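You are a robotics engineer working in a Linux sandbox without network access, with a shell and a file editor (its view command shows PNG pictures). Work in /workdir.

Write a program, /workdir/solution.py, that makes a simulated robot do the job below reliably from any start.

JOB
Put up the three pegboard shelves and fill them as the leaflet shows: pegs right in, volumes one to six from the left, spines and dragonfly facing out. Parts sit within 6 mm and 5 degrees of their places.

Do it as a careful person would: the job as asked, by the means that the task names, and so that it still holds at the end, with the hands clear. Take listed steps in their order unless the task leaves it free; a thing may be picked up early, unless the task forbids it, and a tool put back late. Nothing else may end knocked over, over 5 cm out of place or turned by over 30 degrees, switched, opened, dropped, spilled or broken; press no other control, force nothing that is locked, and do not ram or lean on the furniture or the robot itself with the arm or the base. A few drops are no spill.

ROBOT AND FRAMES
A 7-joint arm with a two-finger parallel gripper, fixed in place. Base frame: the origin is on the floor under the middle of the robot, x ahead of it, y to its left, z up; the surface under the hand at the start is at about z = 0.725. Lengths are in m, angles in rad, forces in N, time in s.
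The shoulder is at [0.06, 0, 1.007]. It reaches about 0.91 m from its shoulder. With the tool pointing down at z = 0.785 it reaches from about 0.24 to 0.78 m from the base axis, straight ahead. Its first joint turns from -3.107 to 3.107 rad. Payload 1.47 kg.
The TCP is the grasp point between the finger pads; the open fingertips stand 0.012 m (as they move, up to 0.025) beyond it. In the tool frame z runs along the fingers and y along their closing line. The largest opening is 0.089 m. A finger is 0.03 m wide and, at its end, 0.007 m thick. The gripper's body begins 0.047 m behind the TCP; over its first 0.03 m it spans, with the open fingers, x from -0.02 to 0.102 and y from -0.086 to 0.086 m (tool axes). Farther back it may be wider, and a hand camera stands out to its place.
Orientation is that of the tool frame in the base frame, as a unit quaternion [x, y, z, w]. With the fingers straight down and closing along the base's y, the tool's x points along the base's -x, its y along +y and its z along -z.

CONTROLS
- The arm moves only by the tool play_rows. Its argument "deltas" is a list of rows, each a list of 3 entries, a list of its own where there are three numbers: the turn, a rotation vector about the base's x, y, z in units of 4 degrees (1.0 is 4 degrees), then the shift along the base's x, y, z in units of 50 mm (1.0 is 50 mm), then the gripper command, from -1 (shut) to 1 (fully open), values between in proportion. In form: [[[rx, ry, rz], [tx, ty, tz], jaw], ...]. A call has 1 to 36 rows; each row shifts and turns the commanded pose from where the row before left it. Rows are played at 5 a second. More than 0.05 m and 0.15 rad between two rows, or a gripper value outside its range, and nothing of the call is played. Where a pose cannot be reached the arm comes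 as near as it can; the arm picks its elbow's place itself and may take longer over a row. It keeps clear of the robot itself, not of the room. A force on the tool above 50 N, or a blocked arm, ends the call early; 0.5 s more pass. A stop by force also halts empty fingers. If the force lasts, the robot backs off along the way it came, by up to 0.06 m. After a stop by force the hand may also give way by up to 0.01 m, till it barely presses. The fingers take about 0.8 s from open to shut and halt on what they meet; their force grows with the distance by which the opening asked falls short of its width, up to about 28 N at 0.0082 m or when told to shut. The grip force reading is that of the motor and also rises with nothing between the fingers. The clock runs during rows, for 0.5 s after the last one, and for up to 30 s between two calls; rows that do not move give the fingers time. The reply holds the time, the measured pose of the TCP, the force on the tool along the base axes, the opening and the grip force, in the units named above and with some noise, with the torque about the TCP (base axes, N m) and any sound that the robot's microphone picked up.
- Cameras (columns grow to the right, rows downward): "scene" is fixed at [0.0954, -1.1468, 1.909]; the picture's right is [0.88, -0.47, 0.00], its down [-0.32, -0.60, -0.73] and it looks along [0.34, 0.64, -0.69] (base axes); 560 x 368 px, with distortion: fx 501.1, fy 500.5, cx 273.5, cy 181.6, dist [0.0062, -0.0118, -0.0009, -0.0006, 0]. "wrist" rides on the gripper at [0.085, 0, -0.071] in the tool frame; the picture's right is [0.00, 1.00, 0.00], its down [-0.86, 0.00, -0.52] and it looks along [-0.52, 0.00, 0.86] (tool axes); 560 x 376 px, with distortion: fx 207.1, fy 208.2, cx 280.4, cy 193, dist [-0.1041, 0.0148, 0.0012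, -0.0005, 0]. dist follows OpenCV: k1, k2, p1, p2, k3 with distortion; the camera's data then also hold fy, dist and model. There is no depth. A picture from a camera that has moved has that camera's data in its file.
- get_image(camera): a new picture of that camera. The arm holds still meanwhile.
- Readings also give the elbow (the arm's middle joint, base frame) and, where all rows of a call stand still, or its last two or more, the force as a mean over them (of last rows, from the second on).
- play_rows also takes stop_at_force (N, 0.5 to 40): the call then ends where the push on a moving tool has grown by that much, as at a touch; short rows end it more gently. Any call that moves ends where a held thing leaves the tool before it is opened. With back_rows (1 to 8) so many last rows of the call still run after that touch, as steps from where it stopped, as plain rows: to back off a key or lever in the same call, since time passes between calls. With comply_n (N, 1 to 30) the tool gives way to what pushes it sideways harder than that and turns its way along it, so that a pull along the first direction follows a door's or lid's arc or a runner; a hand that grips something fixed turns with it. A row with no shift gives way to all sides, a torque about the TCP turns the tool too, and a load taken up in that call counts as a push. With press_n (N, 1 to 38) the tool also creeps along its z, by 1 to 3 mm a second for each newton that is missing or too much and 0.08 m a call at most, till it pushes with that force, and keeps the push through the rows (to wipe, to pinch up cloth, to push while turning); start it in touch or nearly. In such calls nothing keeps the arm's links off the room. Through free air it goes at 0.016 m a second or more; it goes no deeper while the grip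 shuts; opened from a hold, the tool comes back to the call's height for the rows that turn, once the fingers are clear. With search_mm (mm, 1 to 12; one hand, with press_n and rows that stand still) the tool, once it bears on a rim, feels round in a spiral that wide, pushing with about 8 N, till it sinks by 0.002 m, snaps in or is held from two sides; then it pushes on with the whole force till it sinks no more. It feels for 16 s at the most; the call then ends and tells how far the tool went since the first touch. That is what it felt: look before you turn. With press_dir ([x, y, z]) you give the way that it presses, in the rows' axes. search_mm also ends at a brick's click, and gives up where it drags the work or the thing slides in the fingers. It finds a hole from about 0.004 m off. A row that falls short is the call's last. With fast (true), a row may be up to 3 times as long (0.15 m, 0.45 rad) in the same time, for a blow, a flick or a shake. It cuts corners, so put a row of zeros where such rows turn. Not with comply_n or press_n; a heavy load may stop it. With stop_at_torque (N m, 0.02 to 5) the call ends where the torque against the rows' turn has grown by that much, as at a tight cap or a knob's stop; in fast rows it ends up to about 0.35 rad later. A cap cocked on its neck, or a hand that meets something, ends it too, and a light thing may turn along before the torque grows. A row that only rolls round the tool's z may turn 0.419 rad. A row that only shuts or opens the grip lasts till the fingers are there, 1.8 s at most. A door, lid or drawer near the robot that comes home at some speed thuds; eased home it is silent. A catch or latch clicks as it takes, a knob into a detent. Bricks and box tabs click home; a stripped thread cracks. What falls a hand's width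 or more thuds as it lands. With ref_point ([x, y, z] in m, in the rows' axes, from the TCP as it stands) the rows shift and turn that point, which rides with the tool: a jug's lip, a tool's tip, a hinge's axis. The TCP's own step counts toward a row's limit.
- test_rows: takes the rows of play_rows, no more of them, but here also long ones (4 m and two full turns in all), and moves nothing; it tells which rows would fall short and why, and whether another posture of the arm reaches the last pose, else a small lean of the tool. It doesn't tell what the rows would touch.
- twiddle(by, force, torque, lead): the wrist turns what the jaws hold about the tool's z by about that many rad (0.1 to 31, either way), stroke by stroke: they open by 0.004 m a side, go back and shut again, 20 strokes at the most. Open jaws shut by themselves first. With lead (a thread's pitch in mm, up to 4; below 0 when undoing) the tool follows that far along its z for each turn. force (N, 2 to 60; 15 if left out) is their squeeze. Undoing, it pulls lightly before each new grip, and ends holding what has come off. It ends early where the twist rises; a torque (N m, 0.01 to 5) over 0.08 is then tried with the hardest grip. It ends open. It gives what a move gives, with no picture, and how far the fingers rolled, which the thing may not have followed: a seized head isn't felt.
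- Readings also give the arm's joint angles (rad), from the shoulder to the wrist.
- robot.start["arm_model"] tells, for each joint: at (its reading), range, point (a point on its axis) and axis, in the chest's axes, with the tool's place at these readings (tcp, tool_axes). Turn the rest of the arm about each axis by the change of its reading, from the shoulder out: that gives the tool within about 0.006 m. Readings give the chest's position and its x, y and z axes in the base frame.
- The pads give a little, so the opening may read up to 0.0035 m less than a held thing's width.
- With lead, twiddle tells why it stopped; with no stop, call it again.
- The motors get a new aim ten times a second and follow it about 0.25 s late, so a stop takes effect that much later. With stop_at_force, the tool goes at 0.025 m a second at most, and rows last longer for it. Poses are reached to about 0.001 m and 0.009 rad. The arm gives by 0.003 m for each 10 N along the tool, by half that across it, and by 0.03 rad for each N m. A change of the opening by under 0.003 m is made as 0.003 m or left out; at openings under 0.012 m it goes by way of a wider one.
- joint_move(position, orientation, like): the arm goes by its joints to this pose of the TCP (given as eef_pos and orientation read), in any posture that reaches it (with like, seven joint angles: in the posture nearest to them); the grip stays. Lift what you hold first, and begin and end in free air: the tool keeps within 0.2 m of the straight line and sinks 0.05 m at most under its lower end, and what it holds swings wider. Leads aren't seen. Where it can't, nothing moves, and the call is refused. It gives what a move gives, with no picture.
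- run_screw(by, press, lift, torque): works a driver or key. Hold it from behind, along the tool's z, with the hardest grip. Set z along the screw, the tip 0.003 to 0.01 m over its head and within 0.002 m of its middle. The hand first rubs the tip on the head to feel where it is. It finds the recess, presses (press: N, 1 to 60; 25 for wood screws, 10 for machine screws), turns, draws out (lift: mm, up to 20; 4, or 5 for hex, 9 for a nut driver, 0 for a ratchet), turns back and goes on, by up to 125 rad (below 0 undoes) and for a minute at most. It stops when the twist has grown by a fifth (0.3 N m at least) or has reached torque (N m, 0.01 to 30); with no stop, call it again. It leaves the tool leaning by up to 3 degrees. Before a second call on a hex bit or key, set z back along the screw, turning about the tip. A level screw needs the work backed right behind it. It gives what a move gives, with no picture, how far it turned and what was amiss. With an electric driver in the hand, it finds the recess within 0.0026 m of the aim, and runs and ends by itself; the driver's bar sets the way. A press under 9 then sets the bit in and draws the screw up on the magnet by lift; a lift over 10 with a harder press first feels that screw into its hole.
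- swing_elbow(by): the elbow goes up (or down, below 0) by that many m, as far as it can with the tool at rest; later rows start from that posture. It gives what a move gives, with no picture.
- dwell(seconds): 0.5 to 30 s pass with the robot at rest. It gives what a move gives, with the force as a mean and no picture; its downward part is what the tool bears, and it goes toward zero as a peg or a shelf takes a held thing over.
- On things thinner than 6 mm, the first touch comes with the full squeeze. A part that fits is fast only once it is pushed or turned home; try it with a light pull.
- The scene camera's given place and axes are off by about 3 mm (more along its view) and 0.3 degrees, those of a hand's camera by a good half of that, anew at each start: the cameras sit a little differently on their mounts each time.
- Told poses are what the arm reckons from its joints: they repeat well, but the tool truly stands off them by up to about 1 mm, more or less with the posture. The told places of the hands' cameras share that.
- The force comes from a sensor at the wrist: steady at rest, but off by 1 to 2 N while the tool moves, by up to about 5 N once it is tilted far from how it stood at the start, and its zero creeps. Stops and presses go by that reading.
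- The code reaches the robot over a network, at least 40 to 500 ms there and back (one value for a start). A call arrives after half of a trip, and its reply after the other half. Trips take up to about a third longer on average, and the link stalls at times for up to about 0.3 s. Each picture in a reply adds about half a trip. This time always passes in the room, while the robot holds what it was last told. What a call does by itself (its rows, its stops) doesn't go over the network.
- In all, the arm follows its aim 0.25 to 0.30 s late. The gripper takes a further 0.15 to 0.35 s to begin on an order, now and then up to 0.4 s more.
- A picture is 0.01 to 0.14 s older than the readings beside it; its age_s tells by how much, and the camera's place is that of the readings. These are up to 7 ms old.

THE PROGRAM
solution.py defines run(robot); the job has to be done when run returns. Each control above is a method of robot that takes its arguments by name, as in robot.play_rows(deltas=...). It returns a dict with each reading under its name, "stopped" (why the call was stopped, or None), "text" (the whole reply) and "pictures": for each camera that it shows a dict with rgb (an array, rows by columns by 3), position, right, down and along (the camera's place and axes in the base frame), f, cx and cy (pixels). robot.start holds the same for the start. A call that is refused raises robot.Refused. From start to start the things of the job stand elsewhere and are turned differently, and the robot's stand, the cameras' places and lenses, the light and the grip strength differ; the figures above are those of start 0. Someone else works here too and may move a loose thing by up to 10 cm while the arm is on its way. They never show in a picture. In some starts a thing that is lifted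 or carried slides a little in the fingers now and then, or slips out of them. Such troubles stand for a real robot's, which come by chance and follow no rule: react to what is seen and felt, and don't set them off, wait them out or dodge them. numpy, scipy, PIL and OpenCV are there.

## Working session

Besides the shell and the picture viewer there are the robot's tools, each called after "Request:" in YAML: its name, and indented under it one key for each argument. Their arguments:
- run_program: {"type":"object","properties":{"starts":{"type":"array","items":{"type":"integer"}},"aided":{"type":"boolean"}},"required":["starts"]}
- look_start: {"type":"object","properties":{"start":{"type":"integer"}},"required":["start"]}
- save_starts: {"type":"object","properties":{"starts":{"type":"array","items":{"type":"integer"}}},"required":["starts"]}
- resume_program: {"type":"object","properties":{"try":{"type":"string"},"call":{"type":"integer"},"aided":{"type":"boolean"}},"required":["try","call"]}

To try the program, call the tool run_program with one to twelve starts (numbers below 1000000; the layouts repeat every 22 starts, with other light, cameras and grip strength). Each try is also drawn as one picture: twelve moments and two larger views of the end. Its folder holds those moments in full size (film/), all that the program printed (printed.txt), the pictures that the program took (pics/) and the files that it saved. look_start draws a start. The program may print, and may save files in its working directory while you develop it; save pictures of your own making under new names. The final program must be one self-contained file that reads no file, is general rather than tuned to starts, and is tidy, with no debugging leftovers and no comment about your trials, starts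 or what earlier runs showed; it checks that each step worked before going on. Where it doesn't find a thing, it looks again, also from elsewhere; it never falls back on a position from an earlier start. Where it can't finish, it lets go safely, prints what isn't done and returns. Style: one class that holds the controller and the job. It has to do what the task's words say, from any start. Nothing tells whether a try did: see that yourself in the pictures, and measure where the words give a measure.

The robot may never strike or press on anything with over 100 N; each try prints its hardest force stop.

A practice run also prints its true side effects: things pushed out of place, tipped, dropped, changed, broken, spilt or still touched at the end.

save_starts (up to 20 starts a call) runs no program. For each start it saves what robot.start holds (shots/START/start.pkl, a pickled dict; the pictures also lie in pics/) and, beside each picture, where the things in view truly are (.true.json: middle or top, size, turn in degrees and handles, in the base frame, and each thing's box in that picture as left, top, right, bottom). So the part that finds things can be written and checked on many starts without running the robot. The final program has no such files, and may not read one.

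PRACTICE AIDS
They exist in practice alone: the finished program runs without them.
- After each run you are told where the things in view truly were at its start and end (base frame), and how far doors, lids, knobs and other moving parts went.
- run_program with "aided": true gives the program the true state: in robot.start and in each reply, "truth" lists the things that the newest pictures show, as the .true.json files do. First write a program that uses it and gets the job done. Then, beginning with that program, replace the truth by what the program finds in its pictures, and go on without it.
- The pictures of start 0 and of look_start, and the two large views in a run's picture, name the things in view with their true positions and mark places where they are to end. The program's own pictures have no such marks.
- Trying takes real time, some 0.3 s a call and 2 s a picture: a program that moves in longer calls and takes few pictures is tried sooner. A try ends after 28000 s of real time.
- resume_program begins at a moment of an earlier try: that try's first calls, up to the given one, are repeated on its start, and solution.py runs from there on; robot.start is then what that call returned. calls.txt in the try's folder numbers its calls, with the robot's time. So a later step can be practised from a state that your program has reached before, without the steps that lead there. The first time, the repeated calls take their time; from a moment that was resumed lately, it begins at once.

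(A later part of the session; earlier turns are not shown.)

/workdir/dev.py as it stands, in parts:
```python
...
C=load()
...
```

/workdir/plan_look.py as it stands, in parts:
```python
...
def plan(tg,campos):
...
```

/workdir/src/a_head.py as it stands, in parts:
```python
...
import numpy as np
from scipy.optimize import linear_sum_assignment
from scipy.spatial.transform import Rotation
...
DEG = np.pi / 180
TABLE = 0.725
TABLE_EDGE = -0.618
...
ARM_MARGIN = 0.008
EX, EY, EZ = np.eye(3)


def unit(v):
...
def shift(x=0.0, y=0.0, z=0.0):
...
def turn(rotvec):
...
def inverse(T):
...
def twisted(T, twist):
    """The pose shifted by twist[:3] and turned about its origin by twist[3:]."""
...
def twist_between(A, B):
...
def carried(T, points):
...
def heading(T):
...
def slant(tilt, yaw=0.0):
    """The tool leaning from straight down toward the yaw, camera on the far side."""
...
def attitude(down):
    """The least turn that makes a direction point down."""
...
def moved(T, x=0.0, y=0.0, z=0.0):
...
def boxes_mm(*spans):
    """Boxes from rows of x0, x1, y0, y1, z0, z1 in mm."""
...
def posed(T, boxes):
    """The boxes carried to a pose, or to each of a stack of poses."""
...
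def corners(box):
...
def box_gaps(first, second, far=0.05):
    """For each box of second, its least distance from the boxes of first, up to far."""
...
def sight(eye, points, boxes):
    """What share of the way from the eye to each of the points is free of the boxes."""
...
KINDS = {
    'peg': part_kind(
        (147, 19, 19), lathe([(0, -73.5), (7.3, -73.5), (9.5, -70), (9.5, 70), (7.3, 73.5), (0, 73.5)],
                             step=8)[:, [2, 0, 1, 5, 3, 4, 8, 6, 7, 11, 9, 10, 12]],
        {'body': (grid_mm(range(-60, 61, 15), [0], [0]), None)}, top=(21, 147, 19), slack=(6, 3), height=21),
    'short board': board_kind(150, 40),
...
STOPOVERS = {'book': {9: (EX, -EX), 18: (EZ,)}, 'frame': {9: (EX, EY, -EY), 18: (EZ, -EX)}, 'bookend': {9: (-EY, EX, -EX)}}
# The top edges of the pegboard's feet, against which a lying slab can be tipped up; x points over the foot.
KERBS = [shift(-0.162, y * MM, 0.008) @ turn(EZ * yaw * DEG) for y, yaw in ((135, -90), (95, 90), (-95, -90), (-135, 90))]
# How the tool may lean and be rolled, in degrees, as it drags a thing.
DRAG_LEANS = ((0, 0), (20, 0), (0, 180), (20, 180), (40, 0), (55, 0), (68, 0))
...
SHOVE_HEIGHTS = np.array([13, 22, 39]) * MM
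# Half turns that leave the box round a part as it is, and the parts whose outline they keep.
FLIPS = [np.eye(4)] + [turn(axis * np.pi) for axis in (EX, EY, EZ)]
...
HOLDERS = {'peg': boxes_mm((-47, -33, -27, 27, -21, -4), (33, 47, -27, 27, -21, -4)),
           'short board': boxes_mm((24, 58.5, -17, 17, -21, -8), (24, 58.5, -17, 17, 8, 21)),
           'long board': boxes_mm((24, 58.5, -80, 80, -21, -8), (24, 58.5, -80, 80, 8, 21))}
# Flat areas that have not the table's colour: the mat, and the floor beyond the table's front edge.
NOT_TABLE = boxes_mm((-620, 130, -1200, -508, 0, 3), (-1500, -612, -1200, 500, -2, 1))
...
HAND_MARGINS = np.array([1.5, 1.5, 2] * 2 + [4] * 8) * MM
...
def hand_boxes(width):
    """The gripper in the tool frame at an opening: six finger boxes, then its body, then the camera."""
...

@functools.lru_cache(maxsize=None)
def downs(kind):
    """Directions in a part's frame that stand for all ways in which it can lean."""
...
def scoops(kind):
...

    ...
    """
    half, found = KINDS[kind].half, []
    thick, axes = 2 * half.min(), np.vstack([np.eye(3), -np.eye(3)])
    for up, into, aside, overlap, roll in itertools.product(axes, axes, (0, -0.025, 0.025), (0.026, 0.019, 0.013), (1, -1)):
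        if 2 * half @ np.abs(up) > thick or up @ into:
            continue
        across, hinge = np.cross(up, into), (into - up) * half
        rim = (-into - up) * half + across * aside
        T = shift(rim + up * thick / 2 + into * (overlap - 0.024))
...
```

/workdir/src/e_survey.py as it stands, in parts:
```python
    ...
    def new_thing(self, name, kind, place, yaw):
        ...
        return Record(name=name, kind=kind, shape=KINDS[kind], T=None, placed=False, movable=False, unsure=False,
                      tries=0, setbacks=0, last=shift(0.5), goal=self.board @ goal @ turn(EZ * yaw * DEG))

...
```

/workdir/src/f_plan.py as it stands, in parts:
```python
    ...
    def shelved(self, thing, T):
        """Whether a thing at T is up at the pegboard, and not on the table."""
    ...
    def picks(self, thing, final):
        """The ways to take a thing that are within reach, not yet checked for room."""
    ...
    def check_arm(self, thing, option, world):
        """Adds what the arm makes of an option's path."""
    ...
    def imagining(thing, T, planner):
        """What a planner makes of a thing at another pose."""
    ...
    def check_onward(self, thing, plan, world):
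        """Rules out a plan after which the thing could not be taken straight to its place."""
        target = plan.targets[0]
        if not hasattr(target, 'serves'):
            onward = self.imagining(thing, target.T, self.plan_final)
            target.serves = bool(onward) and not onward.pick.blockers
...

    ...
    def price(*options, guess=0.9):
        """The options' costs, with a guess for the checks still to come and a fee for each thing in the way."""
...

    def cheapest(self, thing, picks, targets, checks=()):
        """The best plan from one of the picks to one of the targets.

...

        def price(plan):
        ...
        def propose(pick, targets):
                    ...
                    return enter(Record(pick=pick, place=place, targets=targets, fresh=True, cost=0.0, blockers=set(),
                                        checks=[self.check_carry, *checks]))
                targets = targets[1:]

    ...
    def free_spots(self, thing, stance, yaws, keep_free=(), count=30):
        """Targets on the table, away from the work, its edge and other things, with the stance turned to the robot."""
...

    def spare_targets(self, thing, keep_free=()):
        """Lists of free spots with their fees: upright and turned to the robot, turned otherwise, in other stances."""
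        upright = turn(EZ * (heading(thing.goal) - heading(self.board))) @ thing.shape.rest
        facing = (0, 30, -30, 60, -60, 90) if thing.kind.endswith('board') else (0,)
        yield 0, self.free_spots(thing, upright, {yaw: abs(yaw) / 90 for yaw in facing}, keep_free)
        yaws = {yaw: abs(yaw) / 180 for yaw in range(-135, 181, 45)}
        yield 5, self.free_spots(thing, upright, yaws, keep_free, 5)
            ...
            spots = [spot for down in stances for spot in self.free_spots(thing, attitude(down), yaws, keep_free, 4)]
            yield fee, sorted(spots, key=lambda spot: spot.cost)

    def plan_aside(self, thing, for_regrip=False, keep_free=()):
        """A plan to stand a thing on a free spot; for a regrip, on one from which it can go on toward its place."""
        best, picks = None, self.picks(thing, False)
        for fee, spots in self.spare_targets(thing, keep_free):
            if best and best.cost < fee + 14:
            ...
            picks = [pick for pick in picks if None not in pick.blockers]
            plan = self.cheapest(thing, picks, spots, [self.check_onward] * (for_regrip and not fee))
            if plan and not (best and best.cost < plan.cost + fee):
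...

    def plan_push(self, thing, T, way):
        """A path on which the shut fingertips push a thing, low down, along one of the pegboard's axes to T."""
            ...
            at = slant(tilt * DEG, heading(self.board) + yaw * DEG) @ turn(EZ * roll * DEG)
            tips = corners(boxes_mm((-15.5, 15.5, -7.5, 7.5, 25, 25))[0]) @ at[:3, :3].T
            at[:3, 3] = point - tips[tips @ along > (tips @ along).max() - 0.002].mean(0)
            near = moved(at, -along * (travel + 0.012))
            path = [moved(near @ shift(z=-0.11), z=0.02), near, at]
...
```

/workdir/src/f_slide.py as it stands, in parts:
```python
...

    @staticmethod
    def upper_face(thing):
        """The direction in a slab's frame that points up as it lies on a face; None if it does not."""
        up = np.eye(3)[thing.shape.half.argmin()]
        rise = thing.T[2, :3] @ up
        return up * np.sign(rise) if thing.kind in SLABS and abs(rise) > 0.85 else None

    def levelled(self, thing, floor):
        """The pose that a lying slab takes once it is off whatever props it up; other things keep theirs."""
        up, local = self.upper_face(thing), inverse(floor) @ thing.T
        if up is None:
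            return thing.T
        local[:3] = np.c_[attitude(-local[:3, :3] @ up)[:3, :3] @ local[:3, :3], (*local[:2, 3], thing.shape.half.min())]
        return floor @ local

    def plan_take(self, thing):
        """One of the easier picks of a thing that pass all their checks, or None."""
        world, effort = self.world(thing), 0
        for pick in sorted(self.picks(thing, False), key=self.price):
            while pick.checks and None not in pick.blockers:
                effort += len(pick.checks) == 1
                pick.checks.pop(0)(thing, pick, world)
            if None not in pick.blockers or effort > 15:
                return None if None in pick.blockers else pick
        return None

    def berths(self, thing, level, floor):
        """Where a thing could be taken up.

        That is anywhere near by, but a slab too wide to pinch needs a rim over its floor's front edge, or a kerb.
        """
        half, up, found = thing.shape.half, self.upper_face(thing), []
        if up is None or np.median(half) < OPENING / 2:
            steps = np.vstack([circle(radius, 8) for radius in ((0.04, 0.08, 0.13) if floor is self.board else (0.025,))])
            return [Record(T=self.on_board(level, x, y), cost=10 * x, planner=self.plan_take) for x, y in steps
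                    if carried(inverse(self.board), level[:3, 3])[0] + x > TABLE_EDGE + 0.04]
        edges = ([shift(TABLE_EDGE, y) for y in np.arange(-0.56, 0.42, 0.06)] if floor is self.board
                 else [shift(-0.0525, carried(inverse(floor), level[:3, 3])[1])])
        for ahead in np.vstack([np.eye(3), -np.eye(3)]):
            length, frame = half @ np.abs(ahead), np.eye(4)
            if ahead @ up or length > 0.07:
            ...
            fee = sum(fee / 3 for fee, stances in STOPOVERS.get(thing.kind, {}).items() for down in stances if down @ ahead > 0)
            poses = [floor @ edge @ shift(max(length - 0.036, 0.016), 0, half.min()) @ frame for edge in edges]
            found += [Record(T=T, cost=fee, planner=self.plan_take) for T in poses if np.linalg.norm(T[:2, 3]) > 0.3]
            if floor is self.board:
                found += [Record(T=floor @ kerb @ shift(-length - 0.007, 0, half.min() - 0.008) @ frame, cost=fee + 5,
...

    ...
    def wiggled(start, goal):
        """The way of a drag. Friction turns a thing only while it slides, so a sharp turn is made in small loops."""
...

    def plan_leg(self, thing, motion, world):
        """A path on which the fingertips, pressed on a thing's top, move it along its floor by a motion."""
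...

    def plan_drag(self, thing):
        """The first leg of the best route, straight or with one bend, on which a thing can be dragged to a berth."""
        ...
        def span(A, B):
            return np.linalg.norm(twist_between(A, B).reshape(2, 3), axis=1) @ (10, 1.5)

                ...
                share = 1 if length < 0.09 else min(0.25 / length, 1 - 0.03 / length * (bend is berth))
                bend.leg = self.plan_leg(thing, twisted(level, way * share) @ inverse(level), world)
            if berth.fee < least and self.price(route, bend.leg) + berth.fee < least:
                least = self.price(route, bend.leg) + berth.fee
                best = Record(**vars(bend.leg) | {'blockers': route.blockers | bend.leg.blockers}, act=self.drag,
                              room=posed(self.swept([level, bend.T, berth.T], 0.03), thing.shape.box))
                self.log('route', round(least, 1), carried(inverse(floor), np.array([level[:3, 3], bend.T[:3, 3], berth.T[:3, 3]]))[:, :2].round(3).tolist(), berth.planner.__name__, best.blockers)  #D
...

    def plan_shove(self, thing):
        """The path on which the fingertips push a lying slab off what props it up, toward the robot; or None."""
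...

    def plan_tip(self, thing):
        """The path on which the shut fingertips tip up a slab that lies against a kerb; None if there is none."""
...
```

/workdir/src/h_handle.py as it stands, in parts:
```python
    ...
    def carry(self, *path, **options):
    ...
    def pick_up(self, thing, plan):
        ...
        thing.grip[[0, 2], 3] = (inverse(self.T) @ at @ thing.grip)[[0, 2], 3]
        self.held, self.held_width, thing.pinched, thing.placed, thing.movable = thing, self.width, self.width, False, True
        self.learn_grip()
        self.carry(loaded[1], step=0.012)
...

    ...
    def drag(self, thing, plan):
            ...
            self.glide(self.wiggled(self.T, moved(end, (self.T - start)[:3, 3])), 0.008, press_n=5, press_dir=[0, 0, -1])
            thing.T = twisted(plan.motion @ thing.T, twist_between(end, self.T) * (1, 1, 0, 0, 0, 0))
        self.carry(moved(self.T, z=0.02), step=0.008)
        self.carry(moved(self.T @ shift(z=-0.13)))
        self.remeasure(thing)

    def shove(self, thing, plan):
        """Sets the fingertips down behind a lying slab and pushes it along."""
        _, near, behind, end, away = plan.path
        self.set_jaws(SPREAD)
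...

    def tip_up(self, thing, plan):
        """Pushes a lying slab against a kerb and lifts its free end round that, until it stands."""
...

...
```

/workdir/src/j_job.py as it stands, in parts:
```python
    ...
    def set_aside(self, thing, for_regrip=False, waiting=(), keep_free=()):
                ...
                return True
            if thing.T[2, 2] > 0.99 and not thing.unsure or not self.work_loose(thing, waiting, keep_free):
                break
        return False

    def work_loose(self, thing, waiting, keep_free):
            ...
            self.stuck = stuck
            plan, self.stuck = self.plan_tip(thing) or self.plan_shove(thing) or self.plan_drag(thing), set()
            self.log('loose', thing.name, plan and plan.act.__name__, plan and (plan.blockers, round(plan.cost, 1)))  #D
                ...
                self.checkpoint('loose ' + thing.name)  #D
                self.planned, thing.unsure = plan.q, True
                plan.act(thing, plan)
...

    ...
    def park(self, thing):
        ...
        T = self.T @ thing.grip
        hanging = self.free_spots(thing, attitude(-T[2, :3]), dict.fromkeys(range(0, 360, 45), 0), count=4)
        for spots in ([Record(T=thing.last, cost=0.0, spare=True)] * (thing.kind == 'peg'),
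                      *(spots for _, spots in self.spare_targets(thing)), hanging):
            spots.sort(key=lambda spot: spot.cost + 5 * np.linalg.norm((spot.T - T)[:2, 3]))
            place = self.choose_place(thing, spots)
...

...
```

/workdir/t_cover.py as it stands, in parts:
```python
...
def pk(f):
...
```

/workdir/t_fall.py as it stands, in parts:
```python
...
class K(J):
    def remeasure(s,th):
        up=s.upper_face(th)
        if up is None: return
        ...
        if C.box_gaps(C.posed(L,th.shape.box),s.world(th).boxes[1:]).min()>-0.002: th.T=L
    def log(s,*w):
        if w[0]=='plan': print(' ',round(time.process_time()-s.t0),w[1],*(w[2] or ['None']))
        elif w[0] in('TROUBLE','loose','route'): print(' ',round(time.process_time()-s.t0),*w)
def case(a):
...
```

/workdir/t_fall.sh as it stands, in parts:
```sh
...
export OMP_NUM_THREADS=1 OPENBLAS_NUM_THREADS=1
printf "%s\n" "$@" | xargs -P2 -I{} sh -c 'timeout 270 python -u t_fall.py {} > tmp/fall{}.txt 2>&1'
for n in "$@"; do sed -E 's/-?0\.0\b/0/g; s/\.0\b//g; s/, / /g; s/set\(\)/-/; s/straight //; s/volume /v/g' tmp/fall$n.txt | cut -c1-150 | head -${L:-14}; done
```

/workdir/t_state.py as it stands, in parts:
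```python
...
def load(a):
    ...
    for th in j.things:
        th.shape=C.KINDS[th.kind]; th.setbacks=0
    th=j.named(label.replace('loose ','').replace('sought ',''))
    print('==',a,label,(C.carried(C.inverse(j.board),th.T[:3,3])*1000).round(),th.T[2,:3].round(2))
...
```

View /workdir/tmp/m.png

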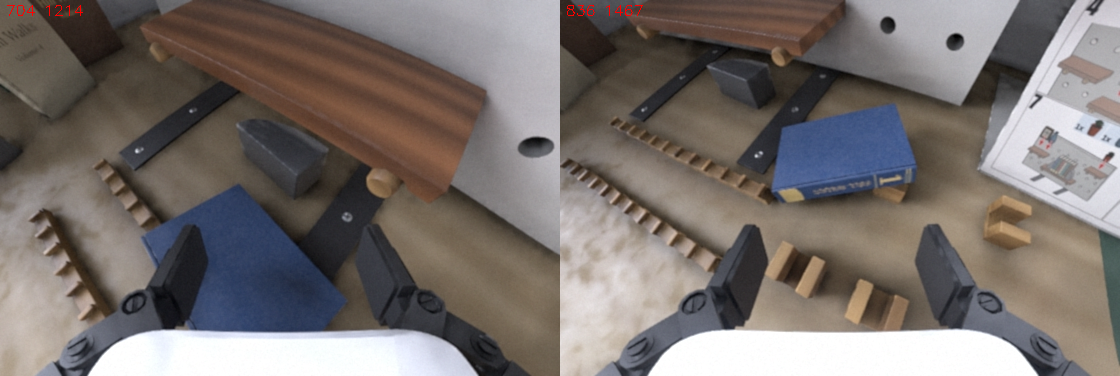

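```bash
cd /workdir; cat > t_clip.py <<'E'
from t_cover import *
ims=[]
for run,t in (('030_start105',1467),('030_start114',700),('030_start106',800),('030_start107',800)):
    S=pk(f'runs/{run}/states.pkl'); st0=S[0][2]; j=restore(run,S[-1][2]); j.held=None; fs,ts,tr=pics(run)
    lb=[x for x in st0['things'] if x.name=='long board'][0].T; sb=[x for x in st0['things'] if x.name=='left board'][0].T
    print(run,(C.carried(C.inverse(j.board),lb[:3,3])*1000).round(),(C.carried(C.inverse(j.board),sb[:3,3])*1000).round())
    vs=views_between(j,run,t-60,t+1) if t>1000 else views_between(j,run,t-100,t+150)
    v=min((v for v in vs if j.in_picture(v,j.project(v,lb[:3,3]))),key=lambda v:np.linalg.norm(v.T[:3,3]-lb[:3,3])*(2-C.unit(lb[:3,3]-v.T[:3,3])@v.T[:3,2])**3)
    im=cv2.resize(v.rgb,None,fx=3,fy=3,interpolation=cv2.INTER_CUBIC)
    for T,B in ((lb,C.boxes_mm(*[(24,58.5,y-17,y+17,z,z+13) for y in(-63,63) for z in(-21,8)])),(sb,C.HOLDERS['short board'])):
      for b in C.posed(T,B):
        u=((j.project(v,C.corners(b))+.5)*3-.5).round().astype(int)
        for a in range(8):
            for k in (1,2,4):
                if not a&k: cv2.line(im,tuple(map(int,u[a])),tuple(map(int,u[a|k])),(0,255,255),1)
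    c=(j.project(v,lb[:3,3]-[0,0,.04])*3).astype(int); im=np.pad(im,((500,500),(500,500),(0,0))); ims.append(im[c[1]+300:c[1]+700,c[0]+170:c[0]+830])
viz.save('tmp/m.png',viz.grid(ims,2))
E
timeout 300 python t_clip.py
```

```text
030_start105 [-155. -330.   58.] [-276. -225.   58.]
030_start114 [-154. -330.   59.] [-275. -225.   59.]
030_start106 [-155. -330.   58.] [-275. -225.   58.]
030_start107 [-155. -330.   58.] [-276. -225.   58.]
```

View /workdir/tmp/m.png

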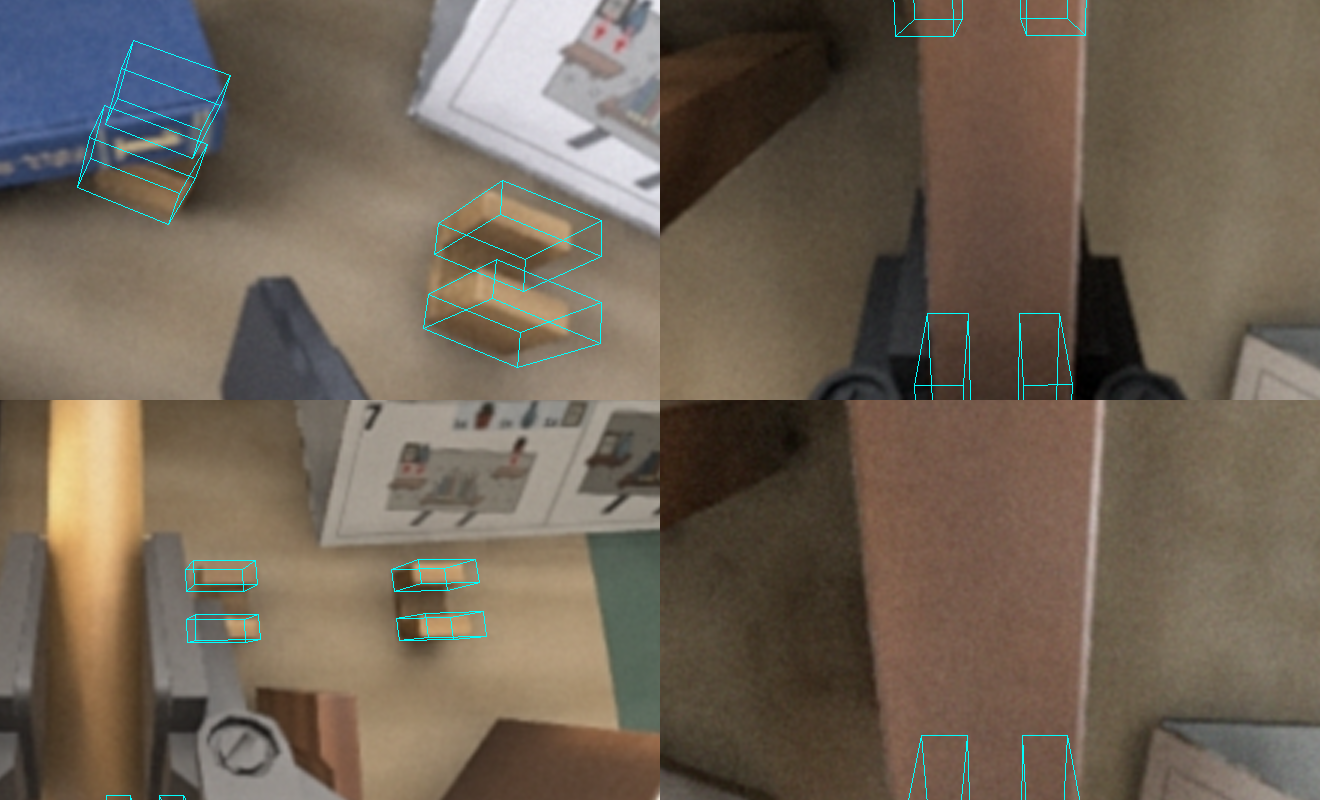

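```bash
cd /workdir; python - <<'E'
p='src/a_head.py'; s=open(p).read()
s=s.replace("from scipy.optimize import linear_sum_assignment","from scipy.optimize import linear_sum_assignment, linprog")
a=s.index("           'short board': boxes_mm((24"); b=s.index("# Flat areas that have not")
s=s[:a]+'''           'short board': boxes_mm(*[(26, 58.5, -17, 17, z, z + 13) for z in (-21, 8)]),
           'long board': boxes_mm(*[(26, 58.5, y - 17, y + 17, z, z + 13) for y in (-60, 60) for z in (-21, 8)])}
'''+s[b:]
a=s.index("# How the tool may lean and be rolled"); b=s.index("# Half turns that leave")
s=s[:a]+'''# How the tool may lean and be rolled, in degrees, as it drags a thing by its top and as it shoves one by its rim.
DRAG_LEANS = ((0, 0), (20, 0), (0, 180), (20, 180), (40, 0), (55, 0), (48, 90), (48, -90), (68, 0), (60, 90), (60, -90))
SHOVE_LEANS = ((0, 0), (0, 180), (20, 0), (20, 180), (-25, 0), (-25, 180), (35, 0), (35, 180))
# The opening at which two fingertips move a lying slab, and the steps in which such a move is planned.
SPREAD = 0.046
STRIDE = 0.008
'''+s[b:]
s=s.replace('''    for up, into, aside, overlap, roll in itertools.product(axes, axes, (0, -0.025, 0.025), (0.026, 0.019, 0.013), (1, -1)):
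        if 2 * half @ np.abs(up) > thick or up @ into:
            continue
        across, hinge = np.cross(up, into), (into - up) * half
''','''    for up, into, side, overlap, roll in itertools.product(axes, axes, (0, -0.5, 0.5, -1, 1), (0.026, 0.019, 0.013), (1, -1)):
        if 2 * half @ np.abs(up) > thick or up @ into:
            continue
        across, hinge = np.cross(up, into), (into - up) * half
        aside = side * min(half @ np.abs(across) - 0.014, 0.05)
''')
open(p,'w').write(s)

p='src/f_slide.py'; s=open(p).read()
# berths at the present yaw
s=s.replace('''            poses = [floor @ edge @ shift(max(length - 0.036, 0.016), 0, half.min()) @ frame for edge in edges]
            found += [Record(T=T, cost=fee, planner=self.plan_take) for T in poses if np.linalg.norm(T[:2, 3]) > 0.3]
''','''            yaw = heading(inverse(floor) @ level @ inverse(frame))
            for askew, edge in itertools.product({0, np.clip(yaw, -0.6, 0.6) * (abs(yaw) < 1.6)}, edges):
                T = floor @ edge @ shift(max(length - 0.036, 0.016), 0, half.min()) @ turn(EZ * askew) @ frame
                found += [Record(T=T, cost=fee, planner=self.plan_take)] * int(np.linalg.norm(T[:2, 3]) > 0.3)
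''')
s=s.replace("axis=1) @ (10, 1.5)","axis=1) @ (10, 3)")
a=s.index("    def plan_leg"); b=s.index("    def plan_drag")
s=s[:a]+'''    def crests(self, thing):
        """Points on a thing's top: its middle, and others ever nearer to the robot."""
        out = -self.board[:3, 0]
        if self.upper_face(thing) is None:
            points = carried(thing.T, thing.shape.edges[:, :3])
            top = points[points[:, 2] > points[:, 2].max() - 0.004]
            return [top.mean(0) + out * share * ((top - top.mean(0)) @ out).max() for share in (0, 0.6)]
        normal = thing.T[:3, :3] @ self.upper_face(thing)
        out = unit(out - EZ * (out @ normal) / normal[2])
        rim = (thing.shape.half / (np.abs(out @ thing.T[:3, :3]) + 1e-9)).min() - 0.012
        return [thing.T[:3, 3] + normal * thing.shape.half.min() + out * rim * share for share in (0, 0.5, 1)]

    def best_of(self, thing, options, world, enough):
        """The first of the options that the arm can follow at a low price, or else the cheapest."""
        best = Record(blockers={None})
        for option in options:
            if self.price(option) < self.price(best):
                self.check_arm(thing, option, world)
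                best = min(best, option, key=self.price)
            if self.price(best) < enough:
                break
        return best

    def drags(self, thing, motion, world):
        """The paths on which the fingertips, pressed on a thing's top, move it along its floor by a motion."""
        way, crests = twist_between(thing.T, motion @ thing.T), self.crests(thing)
        bearing = np.arctan2(*(thing.T[:2, 3] + way[:2] / 2)[::-1]) - way[5] / 2
        for point, (tilt, roll) in itertools.product(crests, DRAG_LEANS):
            at = slant(tilt * DEG, bearing) @ turn(EZ * roll * DEG)
            opening = SPREAD * (self.upper_face(thing) is not None and abs(roll) != 90)
            at[:3, 3] = point - foremost(at, -EZ, opening)
            path = [moved(at @ shift(z=-0.13), z=0.02), moved(at, z=0.012), at, motion @ at]
            path += [motion @ T for T in path[1::-1]]
            touched, near = self.hand_clash(path[:3] + self.wiggled(*path[2:4]) + path[4:], opening, world)
            yield Record(path=path, opening=opening, T=motion @ thing.T, act=self.drag, blockers=touched,
                         cost=0.3 * near + tilt / 40 + 60 * np.linalg.norm(point - crests[0]))

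'''+s[b:]
s=s.replace('''                bend.leg = self.plan_leg(thing, twisted(level, way * share) @ inverse(level), world)
''','''                bend.leg = self.best_of(thing, self.drags(thing, twisted(level, way * share) @ inverse(level), world), world, 2)
''')
s=s.replace('''bend.leg.blockers}, act=self.drag,
''','''bend.leg.blockers},
''')
a=s.index("    def plan_shove"); b=s.index("    def plan_tip")
s=s[:a]+'''    @staticmethod
    def settled(thing, level, props):
        """The pose in which a slab comes to rest on the boxes that are in the way of its level pose."""
        half, middle = thing.shape.half, level[:3, 3]
        spans = [np.linspace(-size, size, int(size / 0.003)) if size > half.min() else [0] for size in half]
        offsets = np.array(list(itertools.product(*spans))) @ level[:3, :3].T
        heights = 10 * (1 - sight(middle + 10 * EZ, middle + offsets - half.min() * EZ, props))
        plane = linprog(EZ, A_ub=-offsets * (1, 1, 0) - EZ, b_ub=-heights, bounds=(None, None)).x
        return shift(middle + plane[2] * EZ) @ inverse(attitude(np.r_[plane[:2], -1])) @ shift(-middle) @ level

    def slide(self, thing, way, world):
        """The poses that a propped slab passes as it is shifted one way, until it lies flat or runs into something."""
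        level, box, boxes = self.levelled(thing, self.board), thing.shape.box, world.boxes
        low = boxes[:, 2, 3] + (np.abs(boxes[:, 2, :3]) * boxes[:, 3, :3]).sum(1) < TABLE + 0.06
        poses, blockers = [self.settled(thing, level, boxes[low])], set()
        need = np.minimum(self.leeway(posed(np.array([thing.T, poses[0]]), box), world, 0.0), -0.002)
        while len(poses) < 26 and carried(inverse(self.board), level[:3, 3])[0] > TABLE_EDGE + 0.06:
            rise = STRIDE * abs(poses[-1][:3, :3] @ self.upper_face(thing) @ way)
            blockers = blockers | self.judge(posed(moved(poses[-1], way * STRIDE), box), world,
                                             np.where(low, -0.002 - rise, need))[0]
            level = moved(level, way * STRIDE)
            poses = poses + [self.settled(thing, level, boxes[low])]
            flat = all(T[2, 3] < level[2, 3] + 0.001 for T in poses[-2:])
            if None not in blockers:
                yield Record(poses=poses, blockers=blockers, flat=flat, way=way)
            if None in blockers or flat:
                break

    def shoves(self, thing, axis, stop, world):
        """The paths on which the fingertips push a slab through a slide's poses by the rim behind one of its axes."""
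        rim = (self.upper_face(thing) - axis) * thing.shape.half
        top, back = carried(thing.T, rim), -thing.T[:3, :3] @ axis
        tops = [carried(T, rim)[2] for T in stop.poses[:len(stop.poses) - 2 * stop.flat]] or [top[2]]
        heights = np.pad(np.minimum.accumulate(np.r_[top[2], tops][::-1])[::-1], (0, 2), 'edge')[1:len(stop.poses) + 1]
        for depth, (tilt, roll) in itertools.product((0.013, 0.009), SHOVE_LEANS):
            at = slant(tilt * DEG, np.arctan2(back[1], back[0])) @ turn(EZ * roll * DEG)
            at[:3, 3] = top * (1, 1, 0) - at[:3, :3] @ (-0.0155 * np.cos(roll * DEG), 0, 0.022)
            steps = [moved(at, stop.way * STRIDE * k + EZ * (height - depth)) for k, height in enumerate(heights)]
            sunk = top[2] - heights[0] + depth
            behind = moved(steps[0], unit(back * (1, 1, 0)) * (0.012 + sunk * np.tan(max(tilt, 0) * DEG)))
            path = [moved(behind @ shift(z=-0.13), z=0.03), moved(behind, z=sunk + 0.012), behind, *steps[1:],
                    moved(steps[-1] @ shift(z=-0.13), -0.01 * stop.way)]
            touched, near = self.hand_clash(path, SPREAD, world)
            yield Record(path=path, act=self.shove, blockers=touched, cost=0.3 * near + abs(tilt) / 40)

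    def plan_shift(self, thing):
        """The best way to shift a propped slab until it can be taken or lies flat; None if there is none.

        It is shoved by a rim, or dragged by its top if that is not downhill. Each vain try makes the choice more random.
        """
        world, level, up, stops = self.world(thing), self.levelled(thing, self.board), self.upper_face(thing), []
        if self.shelved(thing, thing.T) or thing.T[2, 3] < level[2, 3] + 0.002:
            return None
        for axis, skew in itertools.product([axis for axis in AXES if not axis @ up], (0, 30, -30)):
            way = carried(turn(EZ * skew * DEG), level[:3, :3] @ axis)
            line = Record(axis=axis, open=True, fees={})
            cost = abs(skew) / 40 + 2 * abs(way @ self.board[:3, 1]) + self.random.uniform(0, 1.5 * thing.shifts)
            stops += [(cost + 0.1 * len(stop.poses), line, stop) for stop in self.slide(thing, way, world)][1:]

        def fee(line, stop, k):
            if k not in line.fees:
                pick = self.imagining(thing, stop.poses[k], self.plan_take)
                line.fees[k] = self.price(pick) / 2 if pick else np.inf
            return line.fees[k]

        best, least = None, 50
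        for cost, line, stop in sorted(stops, key=lambda entry: entry[0]):
            cost, last = cost + self.price(Record(blockers=stop.blockers, cost=0.0)), len(stop.poses) - 1
            if not line.open or cost + 2 > least:
                continue
            if stop.flat:
                cost += 7 + 6 * (carried(inverse(self.board), stop.poses[-1][:3, 3])[0] > -0.3)
            else:
                cost += fee(line, stop, last) if fee(line, stop, last - 1) < np.inf else np.inf
            if cost < least:
                options = self.shoves(thing, line.axis, stop, world)
                if stop.way @ thing.T[:3, :3] @ up < 0.06:
                    options = itertools.chain(options, self.drags(thing, shift(stop.way * STRIDE * last), world))
                leg = self.best_of(thing, options, world, 2)
                line.open = None not in leg.blockers
                if cost + self.price(leg) < least:
                    least = cost + self.price(leg)
                    best = Record(**vars(leg) | {'blockers': leg.blockers | stop.blockers, 'T': stop.poses[-1]},
                                  room=posed(np.array(stop.poses), thing.shape.box))
                    self.log('shift', round(least, 1), (stop.way * STRIDE * last * 1000).round(), 'flat' * stop.flat, leg.act.__name__, best.blockers)  #D
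        return best

'''+s[b:]
s=s.replace("for ahead in np.vstack([np.eye(3), -np.eye(3)]):","for ahead in AXES:")
open(p,'w').write(s)

p='src/a_head.py'; s=open(p).read()
s=s.replace("EX, EY, EZ = np.eye(3)\n","EX, EY, EZ = np.eye(3)\nAXES = EX, EY, EZ, -EX, -EY, -EZ\n")
s=s.replace('''    half, found = KINDS[kind].half, []
    thick, axes = 2 * half.min(), np.vstack([np.eye(3), -np.eye(3)])
''','''    half, found = KINDS[kind].half, []
    thick = 2 * half.min()
''').replace("itertools.product(axes, axes,","itertools.product(AXES, AXES,")
s=s.replace('''@functools.lru_cache(maxsize=None)
def downs(kind):''','''def foremost(T, way, width=0.0):
    """The middle of that part of the fingertips that leads as a tool turned like T goes one way, from the TCP."""
    tips = corners(boxes_mm((-15.5, 15.5, -7.5, 7.5, 0, 0))[0]) + EZ * (0.025 - 0.08 * width)
    tips = tips @ T[:3, :3].T
    return tips[tips @ way > (tips @ way).max() - 0.002].mean(0)


@functools.lru_cache(maxsize=None)
def downs(kind):''')
open(p,'w').write(s)

p='src/f_plan.py'; s=open(p).read()
s=s.replace('''            tips = corners(boxes_mm((-15.5, 15.5, -7.5, 7.5, 25, 25))[0]) @ at[:3, :3].T
            at[:3, 3] = point - tips[tips @ along > (tips @ along).max() - 0.002].mean(0)
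''','''            at[:3, 3] = point - foremost(at, along)
''')
s=s.replace('''    def spare_targets(self, thing, keep_free=()):
        """Lists of free spots with their fees: upright and turned to the robot, turned otherwise, in other stances."""
''','''    def spare_targets(self, thing, T, keep_free=()):
        """Lists of free spots with their fees: upright and turned to the robot, turned otherwise, in other stances, as at T."""
''')
s=s.replace('''            yield fee, sorted(spots, key=lambda spot: spot.cost)
''','''            yield fee, sorted(spots, key=lambda spot: spot.cost)
        if T[2, 2] < 0.99:
            yield 24, self.free_spots(thing, attitude(-T[2, :3]), {yaw: self.random.uniform(0, 2) for yaw in yaws}, keep_free, 4)
''')
s=s.replace("self.spare_targets(thing, keep_free):","self.spare_targets(thing, thing.T, keep_free):")
open(p,'w').write(s)

p='src/j_job.py'; s=open(p).read()
a=s.index("        hanging = self.free_spots"); b=s.index("            spots.sort(key=lambda spot: spot.cost + 5")
s=s[:a]+'''        home = [Record(T=thing.last, cost=0.0, spare=True)] * (thing.kind == 'peg')
        for _, spots in itertools.chain([(0, home)], self.spare_targets(thing, T)):
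'''+s[b:]
s=s.replace("self.plan_shove(thing)","self.plan_shift(thing)")
s=s.replace("self.planned, thing.unsure = plan.q, True","self.planned, thing.unsure, thing.shifts = plan.q, True, thing.shifts + 1")
open(p,'w').write(s)

p='src/e_survey.py'; s=open(p).read()
s=s.replace("tries=0, setbacks=0,","tries=0, setbacks=0, shifts=0,")
open(p,'w').write(s)

p='src/h_handle.py'; s=open(p).read()
s=s.replace("twisted(plan.motion @ thing.T, twist_between(end","twisted(plan.T, twist_between(end")
s=s.replace("        self.carry(moved(self.T, z=0.02), step=0.008)\n        self.carry(moved(self.T @ shift(z=-0.13)))","        self.carry(moved(self.T, z=0.012), step=0.008)\n        self.carry(moved(self.T @ shift(z=-0.13), z=0.008))")
a=s.index("        _, near, behind, end, away = plan.path"); b=s.index("    def tip_up")
s=s[:a]+'''        _, near, behind, *steps, away = plan.path
        self.set_jaws(SPREAD)
        self.go_to_start(plan.path, thing)
        self.creep(near)
        self.creep(behind)
        self.glide(steps, 0.005, stop_at_force=12)
        short = (self.T - steps[-1])[:3, 3] * (1, 1, 0)
        thing.T = moved(plan.T, short)
        self.carry(moved(away, short), step=0.015)
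        self.remeasure(thing)

'''+s[b:]
s=s.replace("thing.pinched, thing.placed, thing.movable = thing, self.width, self.width, False, True","thing.pinched, thing.placed, thing.movable = thing, self.width, self.width, False, True\n        thing.shifts = 0")
open(p,'w').write(s)

s=open('t_fall.py').read()
a=s.index("        up=s.upper_face(th)"); b=s.index("    def log(s")
s=s[:a]+'''        if s.upper_face(th) is None or s.shelved(th,th.T): return
        B=s.world(th).boxes; low=B[:,2,3]+(np.abs(B[:,2,:3])*B[:,3,:3]).sum(1)<C.TABLE+.06
        th.T=s.settled(th,s.levelled(th,s.board),B[low])
'''+s[b:]
s=s.replace("'loose','route')","'loose','route','shift')")
open('t_fall.py','w').write(s)
s=open('t_state.py').read()
s=s.replace("th.setbacks=0\n","th.setbacks=th.shifts=0\n    th0={t.name:t for t in states(run)[0][2]['things']}\n    j.fixed=np.concatenate([j.fixed[:11]]+[C.posed(th0[t.name].T,C.HOLDERS[t.kind]) for t in j.things if t.kind in C.HOLDERS])\n")
open('t_state.py','w').write(s)
E
python -c "
import dev; C=dev.C; print(1+len(C.OWN_BASE)+len(C.FURNITURE))"
(timeout 500 python t_state.py 030_113:3843 030_113:3987 030_105:1214 2>&1 | cut -c1-170 | head -50) > tmp/a.txt & timeout 500 python t_state.py 030_105:1467 030_113:1575 030_0:1979 2>&1 | cut -c1-170 | head -50; wait; cat tmp/a.txt
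```

```text
11
== 030_105:1467 sought volume 1 [-156. -210.   28.] [-0.11  0.97  0.21]
  1 volume 1 None
  2 shift 5.9 [16. -0.  0.]  shove set()
  2 shift 5.7 [-16.   0.  -0.]  shove set()
  4 shift 5.3 [40. -1.  0.]  drag set()
  14 loose volume 1 drag (set(), np.float64(2.2))
  18 volume 1 set() 16.0 [0.286, -0.571] aside [0.0, 0.0, -20.0] slanted [0.0, 0.0, 1.0] 0.021 [-56.0, 0.0, -25.0] [0.66, 0.39, -0.64]
  19 volume 1 set() 1.3 [0.763, -0.043]  [0.0, 0.0, 0.0] straight [0.0, 0.0, 1.0] 0.016 [-40.0, 0.0, 34.0] [0.46, -0.2, -0.87]
OK 75 19
== 030_113:1575 sought left bookend [-502. -640.   14.] [-0.   -0.96 -0.27]
  4 left bookend set() 29.8 [0.527, -0.629] aside [0.0, 0.0, 0.0] straight [-0.0, -1.0, -0.0] 0.016 [-0.0, -12.0, -17.0] [0.08, -0.23, -0.97]
  9 left bookend set() 29.5 [0.527, -0.629] aside [0.0, 0.0, 0.0] straight [-0.0, -1.0, -0.0] 0.016 [-0.0, -12.0, -17.0] [0.15, -0.2, -0.97]
  14 left bookend set() 29.7 [0.527, -0.629] aside [0.0, 0.0, 0.0] straight [-0.0, -1.0, -0.0] 0.016 [-0.0, -12.0, -17.0] [0.15, -0.2, -0.97]
  19 left bookend set() 30.2 [0.527, -0.629] aside [0.0, 0.0, 0.0] straight [-0.0, -1.0, -0.0] 0.016 [-0.0, -12.0, -17.0] [0.15, -0.2, -0.97]
  24 left bookend set() 29.2 [0.527, -0.629] aside [0.0, 0.0, 0.0] straight [-0.0, -1.0, -0.0] 0.016 [-0.0, -12.0, -17.0] [0.15, -0.2, -0.97]
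  29 left bookend set() 30.0 [0.527, -0.629] aside [0.0, 0.0, 0.0] straight [-0.0, -1.0, -0.0] 0.016 [-0.0, -12.0, -17.0] [0.15, -0.2, -0.97]
  34 left bookend set() 29.1 [0.527, -0.629] aside [0.0, 0.0, 0.0] straight [-0.0, -1.0, -0.0] 0.016 [-0.0, -12.0, -17.0] [0.15, -0.2, -0.97]
FAILED 140 35
== 030_0:1979 loose volume 3 [-551. -237.   11.] [ 0.  1. -0.]
  1 volume 3 None
  1 route 4.2 [[-0.551, -0.237], [-0.589, -0.26], [-0.589, -0.26]] plan_take set()
  1 loose volume 3 drag (set(), np.float64(1.2))
  2 volume 3 set() 5.5 [0.438, -0.44] aside [-40.0, 0.0, 0.0] straight [0.0, 0.0, 1.0] 0.042 [-31.0, 0.0, 63.0] [0.56, 0.52, -0.64]
  4 volume 3 set() 6.6 [0.73, 0.012]  [0.0, 0.0, 0.0] straight [0.0, 0.0, 1.0] 0.016 [-40.0, 0.0, 34.0] [0.33, -0.38, -0.87]
OK 106 6
== 030_113:3843 sought volume 3 [-166.   78.   22.] [-0.14 -0.99 -0.02]
  1 volume 3 None
  3 shift 6.9 [-31.   7.  -0.]  drag set()
  19 shift 6.6 [-163.   39.   -0.]  drag set()
  47 loose volume 3 drag (set(), np.float64(1.4))
  48 volume 3 set() 13.6 [0.317, -0.539] aside [0.0, 0.0, -40.0] straight [0.0, 0.0, 1.0] 0.036 [50.0, 0.0, 0.0] [-0.56, 0.13, -0.82]
  49 volume 3 set() 5.9 [0.729, -0.087]  [0.0, 0.0, 0.0] straight [0.0, 0.0, 1.0] 0.016 [-37.0, 0.0, 34.0] [-0.29, 0.1, -0.95]
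OK 112 51
== 030_113:3987 sought volume 3 [-165.   54.   22.] [-0.21 -0.98  0.04]
  1 volume 3 None
  3 shift 6.6 [-31.   7.  -0.]  drag set()
  3 shift 6.2 [-39.   9.  -0.]  drag set()
  4 shift 5.7 [-47.  10.  -0.]  drag set()
  34 loose volume 3 drag (set(), np.float64(1.0))
  40 volume 3 set() 16.0 [0.317, -0.539] aside [0.0, 0.0, 40.0] straight [0.0, 0.0, 1.0] 0.031 [-56.0, 0.0, 0.0] [0.65, -0.17, -0.74]
  42 volume 3 set() 5.0 [0.729, -0.087]  [0.0, 0.0, 0.0] straight [0.0, 0.0, 1.0] 0.016 [-40.0, 0.0, 34.0] [0.47, -0.17, -0.87]
OK 100 43
== 030_105:1214 sought left bookend [-93. -28.  24.] [1. 0. 0.]
  1 left bookend None
  1 route 22.4 [[-0.093, -0.028], [-0.173, -0.028], [-0.173, -0.028]] plan_take {'volume 1'}
  5 loose left bookend drag ({'volume 1'}, np.float64(3.6))
  13 volume 1 set() 13.1 [0.375, -0.691] aside [0.0, 0.0, -40.0] straight [0.0, 0.0, 1.0] 0.036 [-50.0, 0.0, 0.0] [0.57, -0.13, -0.81]
  15 route 7.1 [[-0.093, -0.028], [-0.173, -0.028], [-0.173, -0.028]] plan_take set()
  20 loose left bookend drag (set(), np.float64(3.4))
  25 left bookend set() 13.7 [0.256, -0.451] aside [26.0, 0.0, 0.0] straight [0.0, 0.0, 1.0] 0.039 [19.0, -1.0, 4.0] [0.28, -0.82, -0.5]
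  27 left bookend set() 7.0 [0.763, -0.011]  [0.0, 0.0, 14.0] straight [0.0, 0.0, 1.0] 0.028 [-17.0, -1.0, -6.0] [0.56, -0.74, -0.37]
OK 111 28
```

```bash
cd /workdir; python - <<'E'
import shutil,re
s=open('src/f_plan.py').read()
s=s.replace('''    def spare_targets(self, thing, T, keep_free=()):
        """Lists of free spots with their fees: upright and turned to the robot, turned otherwise, in other stances, as at T."""
''','''    def spare_targets(self, thing, keep_free=()):
        """Lists of free spots with their fees: upright and turned to the robot, turned otherwise, in other stances."""
''')
a=s.index("        yaws = {yaw: abs(yaw) / 180"); b=s.index("    def plan_aside")
s=s[:a]+'''        yield 5, self.free_spots(thing, upright, ANY_YAW, keep_free, 5)
        for fee, stances in STOPOVERS.get(thing.kind, {}).items():
            spots = [spot for down in stances for spot in self.free_spots(thing, attitude(down), ANY_YAW, keep_free, 4)]
            yield fee, sorted(spots, key=lambda spot: spot.cost)

'''+s[b:]
s=s.replace("self.spare_targets(thing, thing.T, keep_free):","self.spare_targets(thing, keep_free):")
s=s.replace("[self.check_onward] * (for_regrip and not fee))","self.plan_final if for_regrip and not fee else None)")
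s=s.replace('''    def plan_push(self''','''    def plan_relay(self, thing, keep_free):
        """A plan to lay a fallen thing, just as it lies, on a free spot from which it can be stood up."""
        spots = self.free_spots(thing, attitude(-thing.T[2, :3]), ANY_YAW, keep_free, 3)
        return self.cheapest(thing, self.picks(thing, False), spots, self.plan_aside)

    def plan_push(self''')
s=s.replace('''        """Rules out a plan after which the thing could not be taken straight to its place."""''','''        """Rules out a plan after which the planner of the next step could not take the thing on."""''')
s=s.replace("self.imagining(thing, target.T, self.plan_final)","self.imagining(thing, target.T, plan.onward)")
s=s.replace("def cheapest(self, thing, picks, targets, checks=()):","def cheapest(self, thing, picks, targets, onward=None):")
s=s.replace("checks=[self.check_carry, *checks]))","onward=onward, checks=[self.check_carry] + [self.check_onward] * bool(onward)))")
open('src/f_plan.py','w').write(s)
s=open('src/a_head.py').read()
s=s.replace("# The top edges of the pegboard's feet","# The turns, in degrees, with which a thing may be put on a free spot, and their costs.\nANY_YAW = {yaw: abs(yaw) / 180 for yaw in range(-135, 181, 45)}\n# The top edges of the pegboard's feet")
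open('src/a_head.py','w').write(s)
s=open('src/j_job.py').read()
a=s.index("        home = [Record"); b=s.index("            spots.sort(key=lambda spot: spot.cost + 5")
s=s[:a]+'''        home = [Record(T=thing.last, cost=0.0, spare=True)] * (thing.kind == 'peg')
        hanging = self.free_spots(thing, attitude(-T[2, :3]), ANY_YAW, count=4)
        for spots in (home, *(spots for _, spots in self.spare_targets(thing)), hanging):
'''+s[b:]
s=s.replace('''            if thing.T[2, 2] > 0.99 and not thing.unsure or not self.work_loose(thing, waiting, keep_free):
                break
''','''            if thing.T[2, 2] > 0.99 and not thing.unsure or not (
                    self.transfer(thing, lambda: self.plan_relay(thing, keep_free), waiting, keep_free)
                    or self.work_loose(thing, waiting, keep_free)):
                break
''')
open('src/j_job.py','w').write(s)
s=open('src/f_slide.py').read()
s=s.replace("cost + 0.1 * len(stop.poses)","cost + 0.2 * len(stop.poses)").replace("cost + 2 > least","cost + 3.5 > least")
s=s.replace("cost += 7 + 6 *","cost += 6 + 6 *")
open('src/f_slide.py','w').write(s)
E
cat > t_hook.py <<'E'
from t_state import *
j,th=load(sys.argv[1]); w=j.world(th); level=j.levelled(th,j.board)
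for axis in C.AXES:
    if axis@j.upper_face(th): continue
    way=level[:3,:3]@axis; st=list(j.slide(th,way,w)); print(way.round(2),len(st),st and st[-1].flat)
    if len(st)>3 and way[0]<-.5:
        for o in j.shoves(th,axis,st[3],w):
            hand=C.hand_boxes(C.SPREAD); hand[:,3,:3]+=C.HAND_MARGINS[:,None]
            G=np.array([[C.box_gaps(C.posed(T,hand[k:k+1]),w.boxes) for k in range(len(hand))] for T in o.path])
            p,h,b=np.unravel_index(G.argmin(),G.shape); print('  ',o.blockers,round(G.min()*1000,1),'pose',p,'hand',h,(C.carried(C.inverse(j.board),w.boxes[b,:3,3])*1000).round(),o.path[2][:3,2].round(2))
E
python t_hook.py 030_113:3843 | cut -c1-120; timeout 500 python t_state.py 030_113:1575 2>&1 | cut -c1-170 | head -20
```

```text
== 030_113:3843 sought volume 3 [-166.   78.   22.] [-0.14 -0.99 -0.02]
[ 0.97 -0.23  0.  ] 13 False
[0.23 0.97 0.  ] 18 True
[-0.97  0.23 -0.  ] 25 False
   {None} -46.4 pose 1 hand 9 [-51.  59. 168.] [ 0.  0. -1.]
   {None} -46.4 pose 1 hand 9 [-51.  59. 168.] [ 0.  0. -1.]
   {None} -39.2 pose 5 hand 13 [-51.  59. 168.] [ 0.33 -0.08 -0.94]
   {None} -31.4 pose 1 hand 10 [-51.  59. 168.] [ 0.33 -0.08 -0.94]
   {None} -81.1 pose 0 hand 9 [ 20.   0. 165.] [-0.41  0.1  -0.91]
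   {None} -81.1 pose 0 hand 9 [ 20.   0. 165.] [-0.41  0.1  -0.91]
   {None} -39.5 pose 1 hand 13 [-51.  59. 168.] [ 0.56 -0.13 -0.82]
   {None} -13.8 pose 2 hand 6 [-38. 120.  85.] [ 0.56 -0.13 -0.82]
   {None} -46.4 pose 1 hand 9 [-51.  59. 168.] [ 0.  0. -1.]
   {None} -46.4 pose 1 hand 9 [-51.  59. 168.] [ 0.  0. -1.]
   {None} -39.3 pose 5 hand 13 [-51.  59. 168.] [ 0.33 -0.08 -0.94]
   {None} -29.9 pose 1 hand 10 [-51.  59. 168.] [ 0.33 -0.08 -0.94]
   {None} -81.1 pose 0 hand 9 [ 20.   0. 165.] [-0.41  0.1  -0.91]
   {None} -81.1 pose 0 hand 9 [ 20.   0. 165.] [-0.41  0.1  -0.91]
   {None} -39.5 pose 1 hand 13 [-51.  59. 168.] [ 0.56 -0.13 -0.82]
   {None} -13.8 pose 2 hand 6 [-38. 120.  85.] [ 0.56 -0.13 -0.82]
[-0.23 -0.97 -0.  ] 25 False
== 030_113:1575 sought left bookend [-502. -640.   14.] [-0.   -0.96 -0.27]
  3 left bookend None
  17 left bookend set() 6.1 [0.376, -0.239] aside [0.0, 0.0, 0.0] straight [-0.0, -1.0, -0.0] 0.016 [-0.0, -12.0, -17.0] [0.08, -0.23, -0.97]
  18 left bookend set() 5.3 [0.257, -0.599] aside [0.0, 0.0, 0.0] straight [0.0, 0.0, 1.0] 0.016 [-0.0, -15.0, -10.0] [-0.31, -0.41, -0.86]
  19 left bookend set() 3.7 [0.763, -0.009]  [0.0, 0.0, 0.0] straight [0.0, 0.0, 1.0] 0.016 [-17.0, -1.0, -6.0] [0.29, -0.88, -0.37]
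OK 86 20
```

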